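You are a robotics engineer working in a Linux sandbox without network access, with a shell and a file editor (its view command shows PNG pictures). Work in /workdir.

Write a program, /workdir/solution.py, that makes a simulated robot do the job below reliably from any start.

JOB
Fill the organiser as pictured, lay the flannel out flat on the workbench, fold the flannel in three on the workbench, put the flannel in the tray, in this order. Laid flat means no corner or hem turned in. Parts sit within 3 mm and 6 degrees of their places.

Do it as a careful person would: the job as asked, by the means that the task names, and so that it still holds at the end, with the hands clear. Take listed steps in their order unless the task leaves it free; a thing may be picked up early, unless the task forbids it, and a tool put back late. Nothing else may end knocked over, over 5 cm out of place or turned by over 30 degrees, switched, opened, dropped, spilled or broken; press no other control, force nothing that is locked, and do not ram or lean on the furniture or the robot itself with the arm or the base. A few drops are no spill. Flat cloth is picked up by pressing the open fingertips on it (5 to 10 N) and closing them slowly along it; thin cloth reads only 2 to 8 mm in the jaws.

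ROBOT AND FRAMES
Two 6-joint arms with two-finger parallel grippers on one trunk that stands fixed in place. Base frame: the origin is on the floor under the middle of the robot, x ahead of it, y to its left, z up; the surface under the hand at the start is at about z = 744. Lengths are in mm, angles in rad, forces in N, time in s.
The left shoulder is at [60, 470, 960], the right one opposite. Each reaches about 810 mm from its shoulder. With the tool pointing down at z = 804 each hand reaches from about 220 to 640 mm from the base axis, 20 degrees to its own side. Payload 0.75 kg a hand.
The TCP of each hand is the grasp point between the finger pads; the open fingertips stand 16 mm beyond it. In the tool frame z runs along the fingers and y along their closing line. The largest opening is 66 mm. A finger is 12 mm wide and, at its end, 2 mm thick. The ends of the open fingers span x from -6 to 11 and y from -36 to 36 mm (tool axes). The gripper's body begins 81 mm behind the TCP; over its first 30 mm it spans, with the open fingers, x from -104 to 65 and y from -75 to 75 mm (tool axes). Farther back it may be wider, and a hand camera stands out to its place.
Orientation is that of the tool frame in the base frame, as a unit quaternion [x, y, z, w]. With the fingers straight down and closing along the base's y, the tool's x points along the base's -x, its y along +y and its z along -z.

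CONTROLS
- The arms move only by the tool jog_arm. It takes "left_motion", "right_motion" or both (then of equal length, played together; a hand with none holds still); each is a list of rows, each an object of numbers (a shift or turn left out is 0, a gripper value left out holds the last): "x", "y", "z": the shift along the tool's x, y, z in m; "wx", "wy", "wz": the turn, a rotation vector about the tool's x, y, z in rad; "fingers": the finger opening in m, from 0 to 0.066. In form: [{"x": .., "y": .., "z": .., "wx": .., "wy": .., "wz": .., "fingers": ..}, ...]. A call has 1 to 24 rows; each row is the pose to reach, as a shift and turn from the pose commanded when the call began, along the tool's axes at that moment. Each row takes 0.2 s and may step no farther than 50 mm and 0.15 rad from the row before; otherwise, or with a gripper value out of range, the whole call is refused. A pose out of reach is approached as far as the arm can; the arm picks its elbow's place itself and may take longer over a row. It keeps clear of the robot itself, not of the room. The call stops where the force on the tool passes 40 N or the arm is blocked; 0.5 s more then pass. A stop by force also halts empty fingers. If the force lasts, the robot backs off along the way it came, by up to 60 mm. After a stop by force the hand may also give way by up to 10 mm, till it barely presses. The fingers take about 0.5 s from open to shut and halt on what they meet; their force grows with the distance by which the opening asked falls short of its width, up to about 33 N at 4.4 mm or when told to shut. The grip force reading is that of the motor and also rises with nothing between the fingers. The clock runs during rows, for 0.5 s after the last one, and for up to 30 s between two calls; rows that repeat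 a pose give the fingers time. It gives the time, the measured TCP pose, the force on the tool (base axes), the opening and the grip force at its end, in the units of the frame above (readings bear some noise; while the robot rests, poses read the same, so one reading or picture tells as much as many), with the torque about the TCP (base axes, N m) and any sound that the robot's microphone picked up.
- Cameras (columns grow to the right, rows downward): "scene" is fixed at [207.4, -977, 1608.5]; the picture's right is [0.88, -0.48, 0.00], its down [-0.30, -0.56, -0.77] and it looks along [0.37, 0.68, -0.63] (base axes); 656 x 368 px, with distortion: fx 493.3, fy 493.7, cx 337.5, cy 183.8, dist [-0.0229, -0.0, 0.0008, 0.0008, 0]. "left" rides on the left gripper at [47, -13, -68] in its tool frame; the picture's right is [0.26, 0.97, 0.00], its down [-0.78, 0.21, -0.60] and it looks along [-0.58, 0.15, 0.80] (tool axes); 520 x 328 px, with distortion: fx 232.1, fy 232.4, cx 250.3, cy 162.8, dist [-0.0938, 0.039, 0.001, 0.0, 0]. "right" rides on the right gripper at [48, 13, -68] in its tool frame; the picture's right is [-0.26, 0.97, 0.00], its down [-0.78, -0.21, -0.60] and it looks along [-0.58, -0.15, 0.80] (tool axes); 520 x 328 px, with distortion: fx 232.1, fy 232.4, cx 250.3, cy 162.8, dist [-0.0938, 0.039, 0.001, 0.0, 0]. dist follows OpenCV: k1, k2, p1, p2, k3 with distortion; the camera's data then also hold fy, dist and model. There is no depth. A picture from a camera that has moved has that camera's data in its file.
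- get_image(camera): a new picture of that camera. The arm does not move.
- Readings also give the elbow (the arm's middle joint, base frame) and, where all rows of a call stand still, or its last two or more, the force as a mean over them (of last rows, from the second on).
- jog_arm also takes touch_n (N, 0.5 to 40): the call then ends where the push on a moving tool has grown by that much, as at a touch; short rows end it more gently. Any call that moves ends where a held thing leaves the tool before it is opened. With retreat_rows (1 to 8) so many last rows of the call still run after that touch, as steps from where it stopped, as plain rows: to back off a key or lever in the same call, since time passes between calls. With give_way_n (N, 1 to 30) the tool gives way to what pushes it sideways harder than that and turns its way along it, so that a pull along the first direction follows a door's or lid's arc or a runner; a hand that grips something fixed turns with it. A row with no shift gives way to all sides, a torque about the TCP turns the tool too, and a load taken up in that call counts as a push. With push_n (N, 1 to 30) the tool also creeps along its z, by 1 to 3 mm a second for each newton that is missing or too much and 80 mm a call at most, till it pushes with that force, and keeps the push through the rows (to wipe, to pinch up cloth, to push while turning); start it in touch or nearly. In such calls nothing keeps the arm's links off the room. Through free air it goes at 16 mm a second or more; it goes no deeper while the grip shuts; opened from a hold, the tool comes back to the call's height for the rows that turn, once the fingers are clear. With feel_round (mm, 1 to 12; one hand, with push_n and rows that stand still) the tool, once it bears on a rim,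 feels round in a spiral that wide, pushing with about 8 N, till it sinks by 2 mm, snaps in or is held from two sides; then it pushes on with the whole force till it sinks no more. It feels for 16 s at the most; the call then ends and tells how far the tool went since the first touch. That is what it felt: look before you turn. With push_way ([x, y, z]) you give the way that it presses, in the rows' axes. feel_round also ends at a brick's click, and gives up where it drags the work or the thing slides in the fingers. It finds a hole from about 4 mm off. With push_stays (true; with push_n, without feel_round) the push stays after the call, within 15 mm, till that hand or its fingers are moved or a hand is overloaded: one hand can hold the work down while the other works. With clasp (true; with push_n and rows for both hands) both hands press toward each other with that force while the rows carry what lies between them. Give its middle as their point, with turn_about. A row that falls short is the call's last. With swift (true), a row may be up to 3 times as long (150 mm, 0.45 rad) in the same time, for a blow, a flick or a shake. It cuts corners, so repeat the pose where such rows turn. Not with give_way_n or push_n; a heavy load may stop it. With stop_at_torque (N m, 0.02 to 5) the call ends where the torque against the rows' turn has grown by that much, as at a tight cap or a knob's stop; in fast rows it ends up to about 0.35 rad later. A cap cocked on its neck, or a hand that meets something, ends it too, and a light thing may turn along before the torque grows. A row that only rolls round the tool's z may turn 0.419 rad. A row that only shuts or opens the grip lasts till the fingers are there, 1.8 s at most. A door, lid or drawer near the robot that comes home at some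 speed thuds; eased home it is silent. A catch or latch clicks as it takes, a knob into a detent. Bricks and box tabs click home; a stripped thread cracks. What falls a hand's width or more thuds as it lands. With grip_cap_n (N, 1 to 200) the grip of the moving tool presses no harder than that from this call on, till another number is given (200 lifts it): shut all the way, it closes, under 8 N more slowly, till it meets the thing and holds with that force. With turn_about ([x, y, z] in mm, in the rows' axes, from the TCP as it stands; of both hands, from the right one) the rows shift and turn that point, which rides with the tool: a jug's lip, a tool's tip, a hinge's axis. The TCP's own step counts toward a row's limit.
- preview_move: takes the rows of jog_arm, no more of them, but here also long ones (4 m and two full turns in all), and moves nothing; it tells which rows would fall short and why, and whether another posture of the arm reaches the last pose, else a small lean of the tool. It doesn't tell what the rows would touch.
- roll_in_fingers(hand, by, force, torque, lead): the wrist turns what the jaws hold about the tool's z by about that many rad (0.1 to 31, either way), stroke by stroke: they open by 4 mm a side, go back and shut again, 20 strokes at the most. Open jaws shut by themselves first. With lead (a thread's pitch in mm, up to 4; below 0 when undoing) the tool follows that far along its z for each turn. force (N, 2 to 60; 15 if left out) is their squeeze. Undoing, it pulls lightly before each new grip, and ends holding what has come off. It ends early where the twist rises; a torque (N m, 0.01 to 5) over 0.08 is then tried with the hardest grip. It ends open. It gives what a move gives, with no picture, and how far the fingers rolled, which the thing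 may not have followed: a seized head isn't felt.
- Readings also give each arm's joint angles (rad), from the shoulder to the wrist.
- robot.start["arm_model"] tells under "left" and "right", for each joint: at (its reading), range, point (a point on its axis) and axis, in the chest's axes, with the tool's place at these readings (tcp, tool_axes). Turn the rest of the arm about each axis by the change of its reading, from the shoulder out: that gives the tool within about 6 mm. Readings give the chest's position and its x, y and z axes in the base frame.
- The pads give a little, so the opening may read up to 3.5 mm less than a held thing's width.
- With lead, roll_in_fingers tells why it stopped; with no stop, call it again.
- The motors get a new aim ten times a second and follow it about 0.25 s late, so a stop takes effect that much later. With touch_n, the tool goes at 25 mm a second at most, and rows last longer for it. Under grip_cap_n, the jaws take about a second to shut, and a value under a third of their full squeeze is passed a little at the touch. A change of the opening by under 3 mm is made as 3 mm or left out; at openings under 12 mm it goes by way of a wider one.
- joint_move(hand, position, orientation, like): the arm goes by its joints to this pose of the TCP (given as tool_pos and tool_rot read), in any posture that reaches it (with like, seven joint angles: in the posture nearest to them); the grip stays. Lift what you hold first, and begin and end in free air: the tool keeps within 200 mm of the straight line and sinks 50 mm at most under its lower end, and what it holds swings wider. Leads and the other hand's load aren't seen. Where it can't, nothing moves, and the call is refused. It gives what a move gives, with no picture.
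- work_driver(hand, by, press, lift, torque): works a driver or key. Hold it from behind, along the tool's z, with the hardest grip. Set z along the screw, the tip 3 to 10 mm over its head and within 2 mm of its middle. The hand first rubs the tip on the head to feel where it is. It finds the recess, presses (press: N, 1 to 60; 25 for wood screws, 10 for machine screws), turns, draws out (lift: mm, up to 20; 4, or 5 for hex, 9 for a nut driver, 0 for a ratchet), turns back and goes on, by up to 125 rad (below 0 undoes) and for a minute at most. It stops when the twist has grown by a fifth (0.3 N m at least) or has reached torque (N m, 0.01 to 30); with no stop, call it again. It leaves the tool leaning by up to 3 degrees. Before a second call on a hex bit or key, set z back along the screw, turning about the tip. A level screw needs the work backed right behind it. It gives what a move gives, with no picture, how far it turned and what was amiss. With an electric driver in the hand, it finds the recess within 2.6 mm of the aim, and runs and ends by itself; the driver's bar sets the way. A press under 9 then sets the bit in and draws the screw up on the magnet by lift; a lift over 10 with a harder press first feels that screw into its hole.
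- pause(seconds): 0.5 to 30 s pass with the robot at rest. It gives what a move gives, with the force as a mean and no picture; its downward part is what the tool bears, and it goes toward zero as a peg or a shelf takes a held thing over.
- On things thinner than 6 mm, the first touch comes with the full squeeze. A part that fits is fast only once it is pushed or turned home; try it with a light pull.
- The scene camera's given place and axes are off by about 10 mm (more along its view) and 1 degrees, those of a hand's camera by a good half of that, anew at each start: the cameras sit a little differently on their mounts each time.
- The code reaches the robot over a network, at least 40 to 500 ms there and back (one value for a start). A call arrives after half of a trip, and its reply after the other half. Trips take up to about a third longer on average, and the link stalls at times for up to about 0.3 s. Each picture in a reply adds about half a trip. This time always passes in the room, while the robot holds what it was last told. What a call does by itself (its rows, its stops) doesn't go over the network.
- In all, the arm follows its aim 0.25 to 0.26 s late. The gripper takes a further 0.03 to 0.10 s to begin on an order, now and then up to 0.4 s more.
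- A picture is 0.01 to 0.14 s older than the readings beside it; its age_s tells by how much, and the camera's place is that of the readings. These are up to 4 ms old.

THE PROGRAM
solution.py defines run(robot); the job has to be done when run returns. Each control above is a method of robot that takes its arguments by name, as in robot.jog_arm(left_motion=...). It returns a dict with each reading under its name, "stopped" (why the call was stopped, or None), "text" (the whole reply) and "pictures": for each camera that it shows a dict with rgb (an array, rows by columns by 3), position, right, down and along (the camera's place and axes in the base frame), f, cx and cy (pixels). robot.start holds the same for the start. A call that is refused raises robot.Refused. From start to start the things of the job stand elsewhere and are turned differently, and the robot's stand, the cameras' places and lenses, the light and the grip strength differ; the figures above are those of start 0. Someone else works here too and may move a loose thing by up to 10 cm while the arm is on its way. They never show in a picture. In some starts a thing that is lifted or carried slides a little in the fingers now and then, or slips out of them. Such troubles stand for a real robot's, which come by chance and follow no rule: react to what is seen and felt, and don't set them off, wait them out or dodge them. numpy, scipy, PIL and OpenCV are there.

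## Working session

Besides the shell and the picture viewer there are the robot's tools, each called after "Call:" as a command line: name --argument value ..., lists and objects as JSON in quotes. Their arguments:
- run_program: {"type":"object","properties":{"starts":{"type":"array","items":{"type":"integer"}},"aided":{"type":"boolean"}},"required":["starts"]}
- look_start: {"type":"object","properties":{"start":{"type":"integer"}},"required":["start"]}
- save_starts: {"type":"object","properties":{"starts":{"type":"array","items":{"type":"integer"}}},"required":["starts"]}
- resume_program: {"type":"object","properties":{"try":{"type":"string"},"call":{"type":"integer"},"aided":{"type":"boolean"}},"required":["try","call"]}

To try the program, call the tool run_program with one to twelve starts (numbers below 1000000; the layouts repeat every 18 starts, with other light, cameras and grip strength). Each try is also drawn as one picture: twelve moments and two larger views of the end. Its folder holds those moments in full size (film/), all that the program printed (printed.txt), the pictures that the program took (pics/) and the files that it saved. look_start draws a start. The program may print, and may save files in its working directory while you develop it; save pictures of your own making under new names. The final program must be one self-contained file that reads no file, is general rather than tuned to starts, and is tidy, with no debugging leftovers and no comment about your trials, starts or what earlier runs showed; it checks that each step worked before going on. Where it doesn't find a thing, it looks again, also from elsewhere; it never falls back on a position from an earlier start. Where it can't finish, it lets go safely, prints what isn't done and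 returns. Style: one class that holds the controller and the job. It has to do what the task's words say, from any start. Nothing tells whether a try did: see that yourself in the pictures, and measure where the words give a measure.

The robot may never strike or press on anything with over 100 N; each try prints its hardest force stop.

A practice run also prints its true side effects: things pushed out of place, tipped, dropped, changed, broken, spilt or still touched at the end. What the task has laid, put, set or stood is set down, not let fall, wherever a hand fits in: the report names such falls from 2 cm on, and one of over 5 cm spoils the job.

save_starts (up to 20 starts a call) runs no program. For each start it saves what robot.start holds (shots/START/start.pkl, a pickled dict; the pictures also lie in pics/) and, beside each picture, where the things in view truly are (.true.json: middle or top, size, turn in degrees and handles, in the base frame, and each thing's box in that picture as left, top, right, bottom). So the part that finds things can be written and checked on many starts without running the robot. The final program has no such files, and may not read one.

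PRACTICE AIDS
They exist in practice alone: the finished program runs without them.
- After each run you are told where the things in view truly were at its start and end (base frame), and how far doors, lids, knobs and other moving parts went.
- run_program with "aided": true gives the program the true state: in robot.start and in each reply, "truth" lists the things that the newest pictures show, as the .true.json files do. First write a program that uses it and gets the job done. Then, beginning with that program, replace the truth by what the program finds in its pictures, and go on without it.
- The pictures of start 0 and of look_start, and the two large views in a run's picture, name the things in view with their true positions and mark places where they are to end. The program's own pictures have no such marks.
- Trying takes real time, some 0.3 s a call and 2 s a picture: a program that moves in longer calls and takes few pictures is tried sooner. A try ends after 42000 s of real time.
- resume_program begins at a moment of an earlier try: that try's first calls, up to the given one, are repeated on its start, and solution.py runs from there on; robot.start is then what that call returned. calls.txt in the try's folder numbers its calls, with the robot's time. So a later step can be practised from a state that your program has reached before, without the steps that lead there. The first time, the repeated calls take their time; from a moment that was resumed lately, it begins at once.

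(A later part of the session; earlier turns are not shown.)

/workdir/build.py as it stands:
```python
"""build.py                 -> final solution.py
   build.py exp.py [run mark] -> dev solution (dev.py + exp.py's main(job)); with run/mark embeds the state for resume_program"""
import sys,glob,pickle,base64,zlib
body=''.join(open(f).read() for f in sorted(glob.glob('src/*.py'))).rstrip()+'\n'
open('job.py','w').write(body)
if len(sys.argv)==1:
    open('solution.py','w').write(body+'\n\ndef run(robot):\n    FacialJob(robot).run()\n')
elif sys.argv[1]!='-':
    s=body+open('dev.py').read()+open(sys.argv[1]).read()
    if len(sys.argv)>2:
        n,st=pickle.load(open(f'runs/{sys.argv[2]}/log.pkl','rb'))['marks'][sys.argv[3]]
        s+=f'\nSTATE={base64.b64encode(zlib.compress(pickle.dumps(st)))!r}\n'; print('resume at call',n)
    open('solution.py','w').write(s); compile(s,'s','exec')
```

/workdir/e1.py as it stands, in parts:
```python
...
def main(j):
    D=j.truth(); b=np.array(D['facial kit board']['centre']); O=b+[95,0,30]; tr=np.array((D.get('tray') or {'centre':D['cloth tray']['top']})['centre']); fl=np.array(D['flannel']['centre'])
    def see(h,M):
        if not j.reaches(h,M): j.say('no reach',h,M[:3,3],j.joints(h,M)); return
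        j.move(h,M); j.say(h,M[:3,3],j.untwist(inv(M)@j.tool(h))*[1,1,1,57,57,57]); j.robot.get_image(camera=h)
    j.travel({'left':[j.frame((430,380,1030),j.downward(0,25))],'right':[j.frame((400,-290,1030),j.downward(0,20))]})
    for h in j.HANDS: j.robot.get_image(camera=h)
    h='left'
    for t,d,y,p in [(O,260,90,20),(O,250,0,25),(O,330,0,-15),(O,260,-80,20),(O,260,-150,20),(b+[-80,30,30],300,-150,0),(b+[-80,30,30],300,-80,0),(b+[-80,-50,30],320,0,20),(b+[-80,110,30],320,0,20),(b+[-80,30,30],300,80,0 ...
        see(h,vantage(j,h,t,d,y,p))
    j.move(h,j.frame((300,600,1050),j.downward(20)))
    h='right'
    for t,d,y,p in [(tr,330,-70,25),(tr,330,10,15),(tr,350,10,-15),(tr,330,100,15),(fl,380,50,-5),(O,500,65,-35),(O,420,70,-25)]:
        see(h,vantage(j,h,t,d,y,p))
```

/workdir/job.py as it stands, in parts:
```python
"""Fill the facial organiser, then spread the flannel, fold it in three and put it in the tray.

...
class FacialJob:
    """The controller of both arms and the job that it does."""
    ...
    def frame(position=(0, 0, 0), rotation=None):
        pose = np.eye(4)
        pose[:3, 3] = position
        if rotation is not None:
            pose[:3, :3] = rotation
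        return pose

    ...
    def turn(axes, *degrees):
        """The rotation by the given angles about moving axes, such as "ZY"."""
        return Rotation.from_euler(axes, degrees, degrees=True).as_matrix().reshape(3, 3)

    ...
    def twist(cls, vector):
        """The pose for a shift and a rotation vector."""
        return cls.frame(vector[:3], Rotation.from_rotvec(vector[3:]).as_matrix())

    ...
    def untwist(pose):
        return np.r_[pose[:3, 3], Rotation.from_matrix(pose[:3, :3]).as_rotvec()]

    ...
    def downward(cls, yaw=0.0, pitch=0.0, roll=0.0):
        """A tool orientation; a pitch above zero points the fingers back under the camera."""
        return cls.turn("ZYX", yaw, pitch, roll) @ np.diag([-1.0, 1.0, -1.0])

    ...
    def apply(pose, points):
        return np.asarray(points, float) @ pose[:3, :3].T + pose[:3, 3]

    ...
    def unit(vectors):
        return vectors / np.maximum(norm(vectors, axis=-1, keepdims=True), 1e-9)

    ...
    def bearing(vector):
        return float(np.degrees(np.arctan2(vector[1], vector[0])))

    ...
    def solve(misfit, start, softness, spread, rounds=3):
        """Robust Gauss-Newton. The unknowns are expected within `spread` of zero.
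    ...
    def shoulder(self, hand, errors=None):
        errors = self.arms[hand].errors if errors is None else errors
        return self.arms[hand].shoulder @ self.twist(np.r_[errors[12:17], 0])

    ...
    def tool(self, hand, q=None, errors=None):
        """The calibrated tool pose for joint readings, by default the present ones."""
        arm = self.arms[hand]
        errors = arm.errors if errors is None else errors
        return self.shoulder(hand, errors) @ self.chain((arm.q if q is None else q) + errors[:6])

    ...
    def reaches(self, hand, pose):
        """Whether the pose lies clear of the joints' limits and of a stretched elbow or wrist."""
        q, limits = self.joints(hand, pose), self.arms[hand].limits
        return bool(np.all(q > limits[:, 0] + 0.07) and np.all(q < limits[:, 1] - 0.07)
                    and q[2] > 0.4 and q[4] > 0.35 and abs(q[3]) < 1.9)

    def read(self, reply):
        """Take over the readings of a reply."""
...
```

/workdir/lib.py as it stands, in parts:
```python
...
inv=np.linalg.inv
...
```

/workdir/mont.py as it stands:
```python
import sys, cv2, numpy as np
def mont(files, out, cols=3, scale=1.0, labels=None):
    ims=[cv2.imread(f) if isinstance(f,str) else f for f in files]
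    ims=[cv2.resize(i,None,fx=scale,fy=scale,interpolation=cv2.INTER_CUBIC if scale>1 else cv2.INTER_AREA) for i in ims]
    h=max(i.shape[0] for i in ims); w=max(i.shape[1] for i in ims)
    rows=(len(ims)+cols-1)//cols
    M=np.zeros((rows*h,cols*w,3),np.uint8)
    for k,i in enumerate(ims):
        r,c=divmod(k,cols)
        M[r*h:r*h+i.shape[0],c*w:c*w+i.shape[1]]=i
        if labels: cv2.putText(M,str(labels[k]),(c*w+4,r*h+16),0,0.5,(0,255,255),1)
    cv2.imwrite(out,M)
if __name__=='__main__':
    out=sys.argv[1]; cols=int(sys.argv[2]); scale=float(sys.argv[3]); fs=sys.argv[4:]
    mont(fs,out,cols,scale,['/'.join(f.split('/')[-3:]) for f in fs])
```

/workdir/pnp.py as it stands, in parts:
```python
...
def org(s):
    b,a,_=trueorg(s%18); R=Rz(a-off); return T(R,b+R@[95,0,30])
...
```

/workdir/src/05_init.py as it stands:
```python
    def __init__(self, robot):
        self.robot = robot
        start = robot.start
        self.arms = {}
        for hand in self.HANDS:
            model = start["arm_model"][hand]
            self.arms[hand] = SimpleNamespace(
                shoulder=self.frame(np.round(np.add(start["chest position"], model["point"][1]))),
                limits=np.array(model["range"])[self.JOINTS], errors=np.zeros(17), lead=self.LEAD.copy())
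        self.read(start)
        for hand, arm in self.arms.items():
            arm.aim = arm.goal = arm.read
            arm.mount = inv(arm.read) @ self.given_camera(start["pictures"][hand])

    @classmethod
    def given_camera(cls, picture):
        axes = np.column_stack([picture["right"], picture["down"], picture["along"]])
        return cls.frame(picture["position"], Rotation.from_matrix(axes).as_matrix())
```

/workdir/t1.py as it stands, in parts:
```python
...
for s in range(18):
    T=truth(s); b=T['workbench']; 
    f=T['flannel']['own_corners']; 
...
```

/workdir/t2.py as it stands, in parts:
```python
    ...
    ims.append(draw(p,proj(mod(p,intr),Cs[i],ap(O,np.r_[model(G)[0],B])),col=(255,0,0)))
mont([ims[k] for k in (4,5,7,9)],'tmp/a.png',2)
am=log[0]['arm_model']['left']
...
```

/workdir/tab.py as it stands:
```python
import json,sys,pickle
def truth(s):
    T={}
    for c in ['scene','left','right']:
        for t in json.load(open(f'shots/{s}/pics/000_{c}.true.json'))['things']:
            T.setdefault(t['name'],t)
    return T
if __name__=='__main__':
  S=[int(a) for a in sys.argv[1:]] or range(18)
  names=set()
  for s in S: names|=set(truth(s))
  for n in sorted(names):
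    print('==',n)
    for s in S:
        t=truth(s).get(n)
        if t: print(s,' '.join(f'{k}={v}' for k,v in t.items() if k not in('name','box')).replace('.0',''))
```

```bash
cd /workdir; cat > src/30_pictures.py <<'E'
    # ------------------------------------------------------------------ pictures

    BENCH_TINT = np.array([6.0, -14.0])
    BENCH_LEVEL = 180.0
    BORDER = 14

    @staticmethod
    def tint(rgb):
        """Red and blue against green, in per cent on a log scale."""
        logs = np.log(np.maximum(rgb, 0) + 6)
        return 100 * (logs[..., ::2] - logs[..., 1:2])

    def look(self, hand):
        return self.develop(hand, self.robot.get_image(camera=hand)["pictures"][hand])

    def develop(self, hand, picture):
        """Straighten a hand's picture and balance its colours on the bench top."""
        arm = self.arms[hand]
        raw = np.asarray(picture["rgb"], np.float32)
        lens = np.array([[picture["f"], 0, picture["cx"]], [0, picture.get("fy", picture["f"]), picture["cy"]],
                         [0, 0, 1]])
        matrix = lens + [[0, 0, self.BORDER], [0, 0, self.BORDER], [0, 0, 0]]
        size = (raw.shape[1] + 2 * self.BORDER, raw.shape[0] + 2 * self.BORDER)
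        maps = cv2.initUndistortRectifyMap(lens, np.array(picture.get("dist", [0] * 5), float), None, matrix,
                                           size, cv2.CV_32FC1)
        rgb = cv2.remap(raw, *maps, cv2.INTER_CUBIC, borderMode=cv2.BORDER_REPLICATE).clip(0, 255)
        framed = cv2.remap(np.ones(raw.shape[:2], np.float32), *maps, cv2.INTER_LINEAR) > 0.99

        patches = cv2.resize(raw, None, fx=0.25, fy=0.25, interpolation=cv2.INTER_AREA).reshape(-1, 3)
        red, blue = self.tint(patches).T
        beige = (patches[:, 1] > 105) & (blue < -4) & (red - blue > 6) & (red - blue < 33) & (np.abs(red - 6) < 10)
        unclipped = patches[beige & (patches.max(1) < 235)]
        if len(unclipped) > 600:
            arm.casts.append(np.median(self.tint(unclipped), axis=0) - self.BENCH_TINT)
        if beige.sum() > 300:
            arm.level = np.median(patches[beige, 1])
        cast = np.median(arm.casts[:9], axis=0) if arm.casts else np.zeros(2)
        rgb *= (np.exp(-np.insert(cast, 1, 0) / 100) * self.BENCH_LEVEL / arm.level).astype(np.float32)

        rgb = cv2.GaussianBlur(rgb, (0, 0), 0.6)
        tint = self.tint(cv2.GaussianBlur(rgb, (0, 0), 0.6))
        view = SimpleNamespace(hand=hand, q=arm.q, opening=arm.opening, matrix=matrix, rgb=rgb, grey=rgb.mean(2),
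                               red=tint[..., 0].copy(), blue=tint[..., 1].copy(), framed=framed)
        self.locate_view(view)
        return view

    def locate_view(self, view):
        """Work out where a picture was taken from, and which of its pixels the fingers leave clear."""
        view.camera = self.tool(view.hand, view.q) @ self.mount(view.hand)
        hidden = (~view.framed).astype(np.uint8)
        blade = [(-2, 0, 17), (8, 0, 17), (8, 2.5, 17), (-27, 7, -54), (22, 7, -54), (22, 33, -54), (-27, 33, -54)]
        root = [(17, 20, -24), (18, 32, -28), (21, 43, -42), (23, 45, -56), (-40, 45, -80), (-40, -6, -80),
                (-20, 40, -30), (0, -6, -75)]
        for side, corners in itertools.product((-1, 1), (blade, root)):
            points = (np.array(corners) + [0, view.opening / 2, 0]) * [1, side, 1]
            pixels = self.project(view, points, self.mount(view.hand))
            cv2.fillConvexPoly(hidden, cv2.convexHull(np.round(pixels).astype(np.int32)), 1)
        view.clear = 1 - cv2.dilate(hidden, np.ones((5, 5), np.uint8)).astype(np.float32)

    def project(self, view, points, camera=None):
        camera = view.camera if camera is None else camera
        seen = (points - camera[:3, 3]) @ (camera[:3, :3] @ view.matrix.T)
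        depth = seen[..., 2:]
        return np.where(depth > 1, seen[..., :2] / np.maximum(depth, 1), -1e4)

    def rays(self, view, pixels):
        pixels = np.asarray(pixels, float)
        flat = np.concatenate([pixels, np.ones(pixels.shape[:-1] + (1,))], -1)
        return self.unit(flat @ (view.camera[:3, :3] @ inv(view.matrix)).T)

    @staticmethod
    def sample(image, pixels):
        """Image values at pixels of any array shape; zero outside of the image."""
        flat = np.clip(pixels, -1e4, 1e4).reshape(-1, 2).astype(np.float32)
        padded = np.resize(flat, (len(flat) // 1024 + 1, 1024, 2))
        values = cv2.remap(image, padded, None, cv2.INTER_LINEAR)
        return values.reshape((-1,) + image.shape[2:])[:len(flat)].reshape(pixels.shape[:-1] + image.shape[2:])

    @classmethod
    def grid(cls, pose, half, step):
        """A raster of points in a pose's x-y plane, indexed by x and then y."""
        x, y = (np.arange(-int(h / step), int(h / step) + 1) * step for h in np.broadcast_to(half, 2))
        return cls.apply(pose, np.stack(np.meshgrid(x, y, [0.0], indexing="ij"), -1)[:, :, 0])

    def across(self, view, camera, points, along, outward):
        """The pixels of points on edges and the directions in which one crosses these edges outward."""
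        pixels = self.project(view, points, camera)
        normals = self.unit((self.project(view, points + 0.1 * along, camera) - pixels)[:, ::-1] * [-1, 1])
        out = self.project(view, points + 0.1 * outward, camera) - pixels
        return pixels, normals * np.sign((normals * out).sum(1))[:, None]

    @staticmethod
    def peaks(strength, offsets):
        """For each row, the offset of its greatest value, and that value (0 if it lies at an end)."""
        best = strength.argmax(1)
        inner, rows = best.clip(1, len(offsets) - 2), np.arange(len(best))
        before, peak, after = (strength[rows, inner + k] for k in (-1, 0, 1))
        share = 0.5 * (before - after) / np.minimum(before - 2 * peak + after, -1e-6)
        return offsets[inner] + share.clip(-1, 1) * (offsets[1] - offsets[0]), np.where(best == inner, peak, 0)

    def fit_edges(self, view, image, clear, camera, edges, reaches):
        """Refine a camera pose so that model edges lie where the image rises outward.

        Gives the pose, its information, and the count and the share of clear edge points that fit.
        """
        spread = np.array([20, 20, 20, 0.08, 0.08, 0.08])
        change = np.zeros(6)
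        for reach in reaches:
            pixels, normals = self.across(view, camera @ self.twist(change), *edges)
            offsets = np.arange(-reach - 1, reach + 1.1, 0.5)
            lines = pixels[:, None] + normals[:, None] * offsets[:, None]
            values, usable = self.sample(image, lines), self.sample(clear, lines) > 0.99
            found, rise = self.peaks((values[:, 2:] - values[:, :-2]) * (usable[:, 2:] & usable[:, :-2]),
                                     offsets[1:-1])
            in_view = usable[:, np.abs(offsets) <= 2].all(1)
            use = in_view & (rise > 3)
            targets = pixels + normals * found[:, None]

            def misfit(x):
                moved = self.project(view, edges[0][use], camera @ self.twist(x))
                return ((moved - targets[use]) * normals[use]).sum(1) / (0.2 * reach)

            change, information = self.solve(misfit, change, 1.2, spread)
        count = int((np.abs(misfit(change)) < 1.6).sum())
        return camera @ self.twist(change), information, count, count / max(in_view.sum(), 1)

    def vantage(self, hand, target, distance, yaw, pitch):
        """A reachable tool pose whose camera sees the target above the gap between the fingers."""
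        spot = self.apply(self.mount(hand), self.unit(np.array([0, -0.2, 1])))
        eye = self.mount(hand)[:3, 3]
        outward = self.unit(np.r_[(target - self.arms[hand].shoulder[:3, 3])[:2], 0])
        for lean in range(0, 120, 4):
            leaning = Rotation.from_rotvec(np.cross(outward, [0, 0, 1]) * np.radians(min(lean, 32 + pitch / 2)))
            rotation = leaning.as_matrix() @ self.downward(yaw, pitch)
            farther = distance + 5 * max(lean - 32 - pitch / 2, 0)
            pose = self.frame(target - rotation @ (eye + (spot - eye) * farther), rotation)
            if self.reaches(hand, pose):
                return pose
        return None

E
cat > src/40_calib.py <<'E'
    # ------------------------------------------------------------------ calibration

    # Half length, half width, and the heights of foot and top over the bench.
    LANDMARKS = {"organiser": (63.5, 103.5, 8.0, 34.0), "board": (170.0, 120.0, 0.0, 8.0),
                 "tray": (150.0, 105.0, 0.0, 20.0)}
    # The holes in the leaflet's order: x and y on the organiser's top, and the half width.
    HOLES = {"cleanser": (30, 66, 19.55), "toner": (30, 0, 17.7), "serum": (30, -66, 14.1),
             "clay pot": (-30, 66, 25.6), "cup": (-30, 0, 23.75), "eye balm": (-30, -66, 17.15)}

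    def landmark(self, name, place=None, bench=None):
        """The pose of the middle of a landmark's top."""
        x, y, yaw = self.places[name] if place is None else place
        top = (self.bench if bench is None else bench) + self.LANDMARKS[name][3]
        return self.frame((x, y, top), self.turn("Z", yaw))

    def finger_edges(self, opening):
        rows = []
        for side in (-1, 1):
            half = 0.507 * opening
            rows += [(x, side * half, 16.7, 1, 0, 0, 0, -side, 0) for x in np.linspace(-0.5, 6.5, 8)]
            rows += [(-1.95 - 0.355 * d, side * (half - 0.05 + 0.0977 * d), 16.7 - d, -0.355, side * 0.0977, -1,
                      0, -side, 0) for d in np.linspace(3, 50, 16)]
            rows += [(7.92 + 0.203 * d, side * (half + 2.1 + 0.431 * d), 16.7 - d, 0.203, side * 0.431, -1,
                      1, 0, 0) for d in np.linspace(3, 42, 16)]
        return np.split(np.array(rows), 3, axis=1)

    def hole_edges(self, names):
        angles = np.radians(np.arange(5, 360, 10))
        outward = np.c_[np.cos(angles), np.sin(angles), 0 * angles]
        points, normals = [], []
        for name in names:
            x, y, half = self.HOLES[name]
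            rim, out = outward, outward
            if name == "toner":
                rim = outward / np.abs(outward).max(1, keepdims=True)
                rim = rim[np.abs(rim).sum(1) < 1.9]
                out = np.trunc(rim * 1.001)
            points.append(rim * half + [x, y, 0])
            normals.append(out)
        normals = np.concatenate(normals)
        return np.concatenate(points), np.cross([0, 0, 1], normals), normals

    def outline_edges(self, name, eye):
        """A landmark's outline as seen from a point in its frame: far sides at the top, near ones at the foot."""
        half_x, half_y, foot, top = self.LANDMARKS[name]
        half = np.array([half_x, half_y, 0])
        rows = []
        for out in np.array([(1, 0, 0), (0, 1, 0), (-1, 0, 0), (0, -1, 0)]):
            along = np.cross([0, 0, 1], out)
            height = foot - top if (eye - half * out) @ out > 0 else 0
            rows += [np.r_[half * (out + share * along) + [0, 0, height], along, out]
                     for share in np.linspace(-0.85, 0.85, 28)]
        return np.split(np.array(rows), 3, axis=1)

    def likeness(self, view, name):
        """From -1 to 1, how much each pixel has a landmark's colour."""
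        warmth = view.red - view.blue
        if name == "organiser":
            margins = [(warmth - 33) / 6, (-view.blue - 18) / 4]
        elif name == "board":
            margins = [(6 - warmth) / 6, (20 - view.blue) / 5, (12 - np.abs(view.red + 3)) / 4, (view.grey - 85) / 15,
                       (185 - view.grey) / 10]
        else:
            margins = [np.maximum((8 - warmth) / 6, (70 - view.grey) / 10), (25 - view.blue) / 5,
                       (150 - view.grey) / 15]
        return np.clip(np.min(margins, axis=0), -1, 1)

    def search(self, views, name, guess, span, turns):
        """The best place near a guess for a rectangle of a landmark's colour, and the share of it that is seen."""
        step = 3.0
        half = np.array(self.LANDMARKS[name][:2])
        inner, outer = (tuple(2 * int((h + rim) / step) + 1 for h in half[::-1]) for rim in (0, 18))
        images = [self.likeness(view, name) * view.clear for view in views]
        best = (-np.inf, None, 0)
        for yaw in turns:
            pose = guess @ self.frame(rotation=self.turn("Z", yaw))
            points = self.grid(pose, half + span + 18, step)
            votes = np.clip(sum(self.sample(image, self.project(view, points))
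                                for view, image in zip(views, images)), -1, 1)
            inside, around = (cv2.boxFilter(votes, -1, size, normalize=False, borderType=cv2.BORDER_CONSTANT)
                              for size in (inner, outer))
            score = np.where(norm(points - guess[:3, 3], axis=-1) < span, inside - 2 * (around - inside), -np.inf)
            at = np.unravel_index(score.argmax(), score.shape)
            if score[at] > best[0]:
                best = (score[at], self.frame(points[at], pose[:3, :3]), inside[at] / np.prod(inner))
        return best[1:]

    def sight_fingers(self, view):
        """Measure where the camera sits on its hand, from the outlines of the fingers."""
        edges, mount = self.finger_edges(view.opening), self.arms[view.hand].mount
        normals = self.across(view, mount, *edges)[1]
        shifts = np.array(list(itertools.product(np.arange(-18, 18.1, 1.5), repeat=3)))
        pixels = self.project(view, edges[0] - shifts[:, None], mount)
        light = np.log(cv2.GaussianBlur(view.grey, (0, 0), 1.5) + 15)
        contrast = self.sample(light, pixels + 3 * normals) - self.sample(light, pixels - 3 * normals)
        guess = self.frame(shifts[contrast.clip(-0.7, 0.7).sum(1).argmax()]) @ mount
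        camera, information, count, _ = self.fit_edges(view, view.grey, view.framed.astype(np.float32), guess,
                                                       edges, (6, 4, 2, 2))
        if count > 50:
            self.note_sighting(view, "fingers", camera, information)

    def sight(self, view, name, span=70, turns=(-8, -4, 0, 4, 8)):
        """Measure a camera's pose relative to a landmark. Gives that pose and its information, or None."""
        pose, share = self.search([view], name, self.landmark(name), span, turns)
        if share < 0.35:
            return None
        camera = inv(pose) @ view.camera
        outside = -cv2.GaussianBlur(self.likeness(view, name), (0, 0), 1.0) * 20
        outline = self.outline_edges(name, camera[:3, 3])
        camera = self.fit_edges(view, outside, view.clear, camera, outline, (12, 8, 5))[0]
        if name == "organiser":
            wood = view.clear * (cv2.dilate(outside, np.ones((3, 3))) < 10)
            holes = self.hole_edges([part for part in self.HOLES if part not in self.seated])
            fit = self.fit_edges(view, view.grey, wood, camera, holes, (6, 4, 3, 2, 2))
        else:
            fit = self.fit_edges(view, view.grey, view.clear, camera, outline, (4, 3, 2, 2))
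        return fit[:2] if fit[2] > 55 and fit[3] > 0.6 else None

    def note_sighting(self, view, name, camera, information):
        """Keep a measurement, allowing for the noise of the readings, and calibrate anew."""
        noise = np.diag(np.array([0.35, 0.35, 0.35, 0.002, 0.002, 0.002]) ** 2) * (0.2 if name == "fingers" else 1)
        weight = np.linalg.cholesky(inv(inv(information + 1e-6 * np.eye(6)) + noise)).T
        self.sightings.append(SimpleNamespace(hand=view.hand, q=view.q, name=name, camera=camera, weight=weight))
        self.calibrate()
        self.locate_view(view)

    def calibrate(self):
        """Fit the joint offsets, camera mounts, arm bases, bench height and landmarks to all sightings."""
        names = [name for name in self.places if any(s.name == name for s in self.sightings)]
        spread = np.r_[np.radians([1.2, 1.2, 1.5, 3, 3, 3]), [5] * 3, np.radians([0.5] * 3), [3] * 3,
                       np.radians([0.3] * 2)]
        known = np.concatenate([np.zeros(34), [self.bench]] + [self.places[name] for name in names])

        def unpack(x):
            x = x + known
            return dict(zip(self.HANDS, (x[:17], x[17:34]))), x[34], dict(zip(names, x[35:].reshape(-1, 3)))

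        def misfit(x):
            errors, bench, places = unpack(x)
            rows = []
            for s in self.sightings:
                camera = self.mount(s.hand, errors[s.hand])
                if s.name != "fingers":
                    landmark = self.landmark(s.name, places[s.name], bench)
                    camera = inv(landmark) @ self.tool(s.hand, s.q, errors[s.hand]) @ camera
                rows.append(s.weight @ self.untwist(inv(s.camera) @ camera))
            return np.concatenate(rows)

        start = np.concatenate([self.arms[hand].errors for hand in self.HANDS] + [np.zeros(len(known) - 34)])
        x, _ = self.solve(misfit, start, 3.0, np.r_[spread, spread, [15.0] * (len(known) - 34)])
        errors, self.bench, places = unpack(x)
        self.places.update(places)
        for hand in self.HANDS:
            self.arms[hand].errors = errors[hand]

    def discover(self, view, name):
        """Look for a landmark anywhere round the spot that a picture shows."""
        ray = self.rays(view, view.matrix[:2, 2])
        spot = view.camera[:3, 3] + ray * (self.bench - view.camera[2, 3]) / ray[2]
        pose, share = self.search([view], name, self.landmark(name, (*spot[:2], 0)), 330, range(-90, 90, 6))
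        for flip in (0, 180):
            self.places[name] = np.r_[pose[:2, 3], self.bearing(pose[:, 0]) + flip]
            sighting = self.sight(view, name, 20)
            if sighting:
                self.note_sighting(view, name, *sighting)
                return True
        del self.places[name]
        return False

    def study(self, view):
        """Use every landmark in a picture for the calibration."""
        for name in ("organiser", "tray"):
            sighting = name in self.places and self.sight(view, name)
            if sighting:
                self.note_sighting(view, name, *sighting)

E
python3 - <<'E'
s=open('/workdir/src/05_init.py').read()
s=s.replace("lead=self.LEAD.copy())","lead=self.LEAD.copy(),\n                casts=[], level=self.BENCH_LEVEL)")
s=s.replace("        self.arms = {}\n","        self.bench = 744.0\n        self.places, self.sightings, self.seated = {}, [], []\n        self.arms = {}\n")
open('/workdir/src/05_init.py','w').write(s)
E
cat > off.py <<'E'
import pickle,sys,time,numpy as np,cv2
from types import SimpleNamespace as NS
from numpy.linalg import inv,norm
from job import FacialJob
from tab import truth
from mont import mont
np.set_printoptions(precision=1,suppress=True,linewidth=200)
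def load(run):
    d=pickle.load(open(f'runs/{run}/log.pkl','rb')); return d if isinstance(d,dict) else dict(log=d)
def newjob(log): return FacialJob(NS(start=log[0]))
def replay(j,log):
    for n,r in enumerate(log):
        if 'time_s' in r: j.read(r)
        for h in j.HANDS:
            if h in r.get('pictures',{}):
                v=j.develop(h,r['pictures'][h]); v.n=n; v.truth={t['name']:t for t in r.get('truth',[])}; yield v
def show(v,pts=(),s=2,cols=((0,255,0),(0,0,255),(255,0,0),(0,255,255),(255,0,255),(255,255,0)),shade=False):
    im=v.rgb[...,::-1].clip(0,255)
    if shade: im=im+(1-v.clear[...,None])*[0,0,60]
    im=cv2.resize(im.clip(0,255).astype(np.uint8),None,fx=s,fy=s,interpolation=cv2.INTER_CUBIC)
    for k,P in enumerate(pts):
        for u,w in np.reshape(P,(-1,2)):
            x,y=int(round((u+.5)*s-.5)),int(round((w+.5)*s-.5))
            if 0<=x<im.shape[1] and 0<=y<im.shape[0]: im[y:y+1+(s>3),x:x+1+(s>3)]=cols[k%len(cols)]
    return im
def runs(): return ['005_start0','005_start7','005_start15']+[f'006_start{s}' for s in (1,2,3,5,6,8,9)]
E
cat > t3.py <<'E'
from off import *
from pnp import org
for run in runs()[3:]:
    log=load(run)['log']; j=newjob(log); s=int(run.split('start')[1]); t=time.time(); o=''
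    for v in replay(j,log):
        k=len(j.sightings)
        if v.n<=3: j.sight_fingers(v)
        if v.n==0: continue
        name='organiser' if v.hand=='left' else 'tray'
        if name not in j.places: j.discover(v,name)
        else: j.study(v)
        o+=f' {v.hand[0].upper()}'+''.join(x.name[0] for x in j.sightings[k:])
        if s==3 and v.n==2: cv2.imwrite('tmp/a.png',show(v,shade=True))
    D=truth(s); O=org(s); print(s,o,'%.0fs'%(time.time()-t))
    print('  z',round(j.bench-D['workbench']['top'][2],1),'org',j.places['organiser']-[*O[:2,3],j.bearing(O[:,0])],'tray',j.places.get('tray',np.zeros(3))-[*(D['tray']['centre'] if 'tray' in D else D['cloth tray']['top'])[:2],(D.get('tray') or D['cloth tray'])['yaw']+90])
    print('  ',[ (x.name[0],round(norm(x.weight@j.untwist(inv(x.camera)@(np.eye(4) if x.name=='fingers' else inv(j.landmark(x.name))@j.tool(x.hand,x.q))@j.mount(x.hand))))) for x in j.sightings].__repr__().replace("('","").replace("', ","").replace("),",""))
    for h in j.HANDS: print('  ',j.arms[h].errors*np.r_[[57.3]*6,1,1,1,[57.3]*3,1,1,1,57.3,57.3])
E
python3 build.py -; python3 t3.py
```

```text
1  Lfo Rft Lo Lo Lo Lo Lo Lo Lo Lo Lo Lo Lo Rt Rt Rt Rt Ro 5s
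  z -2.9 org [-3.48  6.86  0.59] tray [2.01 3.61 0.49]
   [f1 f1 f1 o1 f1 t7 o1 o1 o1 o1 o1 o1 o1 o1 o1 o1 o1 t2 t3 t2 t2 o2)]
   [-0.09 -0.21  0.45  1.97  0.41  1.66  0.67 -0.78 -5.18  0.08 -0.25  0.17 -0.07  1.25 -1.6   0.01  0.18]
   [-0.08  0.38  0.2   1.67 -0.43 -0.87 -2.77  4.84  7.36 -0.22  0.22  0.22  0.09 -1.21  1.6  -0.13 -0.35]
2  Lfo Rft Lo Lo Lo Lo Lo Lo Lot Lo Lo L Rt Rt Rt Rt Ro Ro 4s
  z -2.5 org [-1.16  1.5   0.17] tray [-4.15 -4.54  0.1 ]
   [f1 f1 f1 o1 f2 t4 o2 o2 o1 o1 o2 o2 o1 t15 o1 o2 t4 t6 t3 t16 o2 o5)]
   [ 1.33 -0.04  0.01 -3.72  0.64 -1.84 -1.18  1.73  2.78 -0.45  0.21 -0.11  0.35  3.51 -2.54 -0.39  0.02]
   [-0.54 -0.63  0.77  1.16  1.09 -1.5   0.52 -2.46 -4.68  0.15 -0.45 -0.02 -0.34 -3.67  2.55  0.07  0.09]
3  Lf Rft L L L L L L L L L Rt Rt Rt Rt R R R 3sTraceback (most recent call last):
  File "/workdir/t3.py", line 15, in <module>
    print('  z',round(j.bench-D['workbench']['top'][2],1),'org',j.places['organiser']-[*O[:2,3],j.bearing(O[:,0])],'tray',j.places.get('tray',np.zeros(3))-[*(D['tray']['centre'] if 'tray' in D else D['cloth tray']['top'])[:2],(D.get('tray') or D['cloth tray'])['yaw']+90])
                                                                ~~~~~~~~^^^^^^^^^^^^^
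KeyError: 'organiser'
```

```bash
cd /workdir && ls && wc -l src/* && cat src/00_head.py src/05_init.py src/10_math.py src/20_arm.py
```

```text
build.py
dev.py
e1.py
exp_base.py
fing.py
job.py
kin.py
lib.py
mont.py
off.py
pics
pnp.py
runs
shots
solution.py
src
start0
t1.py
t2.py
t3.py
tab.py
tmp
   17 src/00_head.py
   22 src/05_init.py
   68 src/10_math.py
  167 src/20_arm.py
  140 src/30_pictures.py
  176 src/40_calib.py
  590 total
"""Fill the facial organiser, then spread the flannel, fold it in three and put it in the tray.

Lengths are in mm and poses are 4x4 matrices in the base frame. Joint angles are in rad; other
angles are in degrees.
"""
import itertools
from types import SimpleNamespace

import cv2
import numpy as np
from numpy.linalg import inv, norm
from scipy.spatial.transform import Rotation


class FacialJob:
    """The controller of both arms and the job that it does."""

    def __init__(self, robot):
        self.robot = robot
        start = robot.start
        self.bench = 744.0
        self.places, self.sightings, self.seated = {}, [], []
        self.arms = {}
        for hand in self.HANDS:
            model = start["arm_model"][hand]
            self.arms[hand] = SimpleNamespace(
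                shoulder=self.frame(np.round(np.add(start["chest position"], model["point"][1]))),
                limits=np.array(model["range"])[self.JOINTS], errors=np.zeros(17), lead=self.LEAD.copy(),
                casts=[], level=self.BENCH_LEVEL)
        self.read(start)
        for hand, arm in self.arms.items():
            arm.aim = arm.goal = arm.read
            arm.mount = inv(arm.read) @ self.given_camera(start["pictures"][hand])

    @classmethod
    def given_camera(cls, picture):
        axes = np.column_stack([picture["right"], picture["down"], picture["along"]])
        return cls.frame(picture["position"], Rotation.from_matrix(axes).as_matrix())

    # ------------------------------------------------------------------ geometry

    @staticmethod
    def frame(position=(0, 0, 0), rotation=None):
        pose = np.eye(4)
        pose[:3, 3] = position
        if rotation is not None:
            pose[:3, :3] = rotation
        return pose

    @staticmethod
    def turn(axes, *degrees):
        """The rotation by the given angles about moving axes, such as "ZY"."""
        return Rotation.from_euler(axes, degrees, degrees=True).as_matrix().reshape(3, 3)

    @classmethod
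    def twist(cls, vector):
        """The pose for a shift and a rotation vector."""
        return cls.frame(vector[:3], Rotation.from_rotvec(vector[3:]).as_matrix())

    @staticmethod
    def untwist(pose):
        return np.r_[pose[:3, 3], Rotation.from_matrix(pose[:3, :3]).as_rotvec()]

    @classmethod
    def between(cls, first, second, share):
        return first @ cls.twist(cls.untwist(inv(first) @ second) * share)

    @classmethod
    def raised(cls, pose, height):
        return cls.frame((0, 0, height)) @ pose

    @classmethod
    def downward(cls, yaw=0.0, pitch=0.0, roll=0.0):
        """A tool orientation; a pitch above zero points the fingers back under the camera."""
        return cls.turn("ZYX", yaw, pitch, roll) @ np.diag([-1.0, 1.0, -1.0])

    @staticmethod
    def apply(pose, points):
        return np.asarray(points, float) @ pose[:3, :3].T + pose[:3, 3]

    @staticmethod
    def unit(vectors):
        return vectors / np.maximum(norm(vectors, axis=-1, keepdims=True), 1e-9)

    @staticmethod
    def bearing(vector):
        return float(np.degrees(np.arctan2(vector[1], vector[0])))

    @staticmethod
    def wrap(degrees, period=360.0):
        return (degrees + period / 2) % period - period / 2

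    @staticmethod
    def solve(misfit, start, softness, spread, rounds=3):
        """Robust Gauss-Newton. The unknowns are expected within `spread` of zero.

        Gives the unknowns and the information that the misfit holds about them.
        """
        x = np.array(start, float)
        for _ in range(rounds):
            base = misfit(x)
            slope = np.array([misfit(x + d) - base for d in np.diag(spread * 1e-3)]).T / (spread * 1e-3)
            weighted = slope.T / (1 + (base / softness) ** 2)
            information = weighted @ slope
            x -= np.linalg.solve(information + np.diag(spread ** -2.0), weighted @ base + x / spread ** 2)
        return x, information

    # ------------------------------------------------------------------ arms

    HANDS = ("left", "right")
    SIDE = {"left": 1, "right": -1}
    JOINTS = [0, 1, 3, 4, 5, 6]
    JOINT_SIGN = {"left": np.array([-1, 1, 1, -1, 1, -1]), "right": np.ones(6)}
    UPPER_ARM, ELBOW_OFFSET, FOREARM, WRIST = 300.0, 59.5, 300.0, 199.7
    # How far the aim has to lead a joint against friction and weight, going down and going up.
    LEAD = np.array([[-1.5, -20, -9, -3.5, -3.5, -3], [1.5, 5, 5, 3.5, 3.5, 3]]) * 1e-3
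    WIDE = 66.0
    TIP = np.array([3.0, 0.0, 16.5])

    def chain(self, q):
        """The tool pose relative to the shoulder."""
        q = np.degrees(q)
        upper = self.turn("ZY", *q[:2])
        fore = self.turn("ZY", q[0], q[1] + q[2])
        tool = fore @ self.turn("ZYZ", *q[3:])
        elbow = upper @ [self.ELBOW_OFFSET, 0, self.UPPER_ARM]
        return self.frame(elbow + fore[:, 2] * self.FOREARM + tool[:, 2] * self.WRIST, tool)

    def unchain(self, pose):
        """The joint angles for a tool pose relative to the shoulder; stretched if it is too far."""
        wrist = pose[:3, 3] - self.WRIST * pose[:3, 2]
        upper, fore = np.hypot(self.ELBOW_OFFSET, self.UPPER_ARM), self.FOREARM
        crook = np.arctan2(self.ELBOW_OFFSET, self.UPPER_ARM)
        bend = np.arccos(np.clip((wrist @ wrist - upper ** 2 - fore ** 2) / (2 * upper * fore), -1, 1))
        waist = np.arctan2(wrist[1], wrist[0])
        lean = np.arctan2(norm(wrist[:2]), wrist[2]) - np.arctan2(fore * np.sin(bend), upper + fore * np.cos(bend))
        rest = self.turn("ZY", *np.degrees([waist, lean + bend])).T @ pose[:3, :3]
        return np.array([waist, lean - crook, bend + crook, np.arctan2(rest[1, 2], rest[0, 2]),
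                         np.arccos(np.clip(rest[2, 2], -1, 1)), np.arctan2(rest[2, 1], -rest[2, 0])])

    def shoulder(self, hand, errors=None):
        errors = self.arms[hand].errors if errors is None else errors
        return self.arms[hand].shoulder @ self.twist(np.r_[errors[12:17], 0])

    def mount(self, hand, errors=None):
        """The pose of the hand's camera in its tool frame."""
        errors = self.arms[hand].errors if errors is None else errors
        return self.arms[hand].mount @ self.twist(errors[6:12])

    def tool(self, hand, q=None, errors=None):
        """The calibrated tool pose for joint readings, by default the present ones."""
        arm = self.arms[hand]
        errors = arm.errors if errors is None else errors
        return self.shoulder(hand, errors) @ self.chain((arm.q if q is None else q) + errors[:6])

    def joints(self, hand, pose):
        """The joint readings at which the tool truly has this pose."""
        return self.unchain(inv(self.shoulder(hand)) @ pose) - self.arms[hand].errors[:6]

    def reaches(self, hand, pose):
        """Whether the pose lies clear of the joints' limits and of a stretched elbow or wrist."""
        q, limits = self.joints(hand, pose), self.arms[hand].limits
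        return bool(np.all(q > limits[:, 0] + 0.07) and np.all(q < limits[:, 1] - 0.07)
                    and q[2] > 0.4 and q[4] > 0.35 and abs(q[3]) < 1.9)

    def read(self, reply):
        """Take over the readings of a reply."""
        for hand, arm in self.arms.items():
            arm.read = self.frame(reply[hand + "_tool_pos"],
                                  Rotation.from_quat(reply[hand + "_tool_rot"]).as_matrix())
            motors = np.array(reply[hand + "_joint angles"])[self.JOINTS] * self.JOINT_SIGN[hand]
            derived = self.unchain(inv(arm.shoulder) @ arm.read)
            arm.q = derived if np.abs(derived - motors).max() < 0.02 else motors
            arm.opening = reply[hand + "_opening"]
            arm.force = np.array(reply[hand + "_contact_force"], float)

    def send(self, aims, fingers=None, **options):
        """Play lists of aims (uncalibrated poses, by hand). Gives why it was stopped, or None."""
        fingers = fingers or {}
        count = len(next(iter(aims.values())))
        steps, last = [], {hand: self.arms[hand].aim for hand in aims}
        for k in range(count):
            moves = [self.untwist(inv(last[hand]) @ aims[hand][k]) for hand in aims]
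            cuts = int(max(max(norm(m[:3]) / 48, norm(m[3:]) / 0.145) for m in moves)) + 1
            steps += [(k, {hand: self.between(last[hand], aims[hand][k], cut / cuts) for hand in aims})
                      for cut in range(1, cuts + 1)]
            last = steps[-1][1]
        for first in range(0, len(steps), 24):
            batch, motions = steps[first:first + 24], {}
            for hand in aims:
                rows = motions[hand + "_motion"] = []
                for k, poses in batch:
                    move = self.untwist(inv(self.arms[hand].aim) @ poses[hand]) * [1e-3, 1e-3, 1e-3, 1, 1, 1]
                    rows.append(dict(zip(("x", "y", "z", "wx", "wy", "wz"), map(float, move))))
                    if hand in fingers:
                        opening = np.broadcast_to(fingers[hand], count)[k]
                        rows[-1]["fingers"] = float(np.clip(opening, 0, self.WIDE)) / 1000
            reply = self.robot.jog_arm(**motions, **options)
            self.read(reply)
            for hand in aims:
                self.arms[hand].aim = self.arms[hand].read if reply["stopped"] else batch[-1][1][hand]
            if reply["stopped"]:
                return reply["stopped"]
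        return None

    def follow(self, paths, fingers=None, free=True, **options):
        """Lead the tools through calibrated poses, aiming each joint ahead by what it lags.

        After a move through free air, what is left over improves that lead.
        """
        aims, ends = {}, {}
        for hand, path in paths.items():
            arm = self.arms[hand]
            aims[hand], before, way = [], arm.q, np.zeros(6)
            for pose in path:
                q = self.joints(hand, pose)
                way = np.where(np.abs(q - before) > 4e-4, np.sign(q - before), way)
                before = np.where(np.abs(q - before) > 4e-4, q, before)
                lead = (arm.lead[0] * (1 - way) + arm.lead[1] * (1 + way)) / 2
                aims[hand].append(arm.shoulder @ self.chain(q + lead))
            ends[hand], arm.goal = (q, way), path[-1]
        stopped = self.send(aims, fingers, **options)
        for hand, (q, way) in ends.items():
            arm = self.arms[hand]
            if stopped:
                arm.goal = self.tool(hand)
            elif free:
                share = np.where([way < 0, way > 0], 0.6, 0.15 * np.abs(way))
                arm.lead = np.clip(arm.lead + share * np.clip(q - arm.q, -0.015, 0.015),
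                                   self.LEAD - 0.03, self.LEAD + 0.03)
        return stopped

    def line(self, hand, start, goal, shares):
        """Poses on a straight line, turning the way round that the wrist can go."""
        first, last = self.joints(hand, start), self.joints(hand, goal)
        return [self.frame(start[:3, 3] + (goal[:3, 3] - start[:3, 3]) * share,
                           self.tool(hand, first + (last - first) * share)[:3, :3]) for share in shares]

    def travel(self, routes, speed=180.0, fingers=None, free=True, **options):
        """Move one or both hands through equally many waypoints, easing in and out."""
        routes = {hand: [self.tool(hand)] + list(route) for hand, route in routes.items()}
        spans = []
        for hand, route in routes.items():
            q = np.array([self.joints(hand, pose) for pose in route])
            lengths = norm(np.diff([pose[:3, 3] for pose in route], axis=0), axis=1)
            spans.append(np.maximum(lengths / (speed * 0.2), np.abs(np.diff(q, axis=0)).max(1) / 0.125))
        marks = np.r_[0, np.cumsum(np.max(spans, axis=0) + 1e-6)]
        count = int(marks[-1]) + (1 if marks[-1] < 0.5 else 2)
        pace = np.minimum(np.minimum(np.arange(count) + 1, np.arange(count)[::-1] + 0.6), 2.0)
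        progress = np.interp(np.cumsum(pace) / pace.sum() * marks[-1], marks, np.arange(len(marks)))
        legs = np.minimum(progress.astype(int), len(marks) - 2)
        paths = {hand: [pose for leg in np.unique(legs)
                        for pose in self.line(hand, route[leg], route[leg + 1], progress[legs == leg] - leg)]
                 for hand, route in routes.items()}
        return self.follow(paths, fingers, free, **options)

    def move(self, hand, *route, speed=180.0, opening=None, free=True, **options):
        fingers = None if opening is None else {hand: opening}
        return self.travel({hand: route}, speed, fingers, free, **options)

    def settle(self, goals, within=1.0, point=TIP, tries=6):
        """Nudge the tools till a point on them lies over its goal; the height counts less."""
        for _ in range(tries):
            astray = {hand: [goal] for hand, goal in goals.items()
                      if norm((self.apply(goal, point) - self.apply(self.tool(hand), point)) * [1, 1, 0.4]) > within}
            if not astray or self.follow(astray):
                break

    def grip(self, openings, rows=1, **options):
        """Move the fingers evenly to the openings while the arms hold still."""
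        fingers = {hand: np.linspace(self.arms[hand].opening, opening, rows + 1)[1:]
                   for hand, opening in openings.items()}
        return self.send({hand: [self.arms[hand].aim] * rows for hand in openings}, fingers, **options)
```

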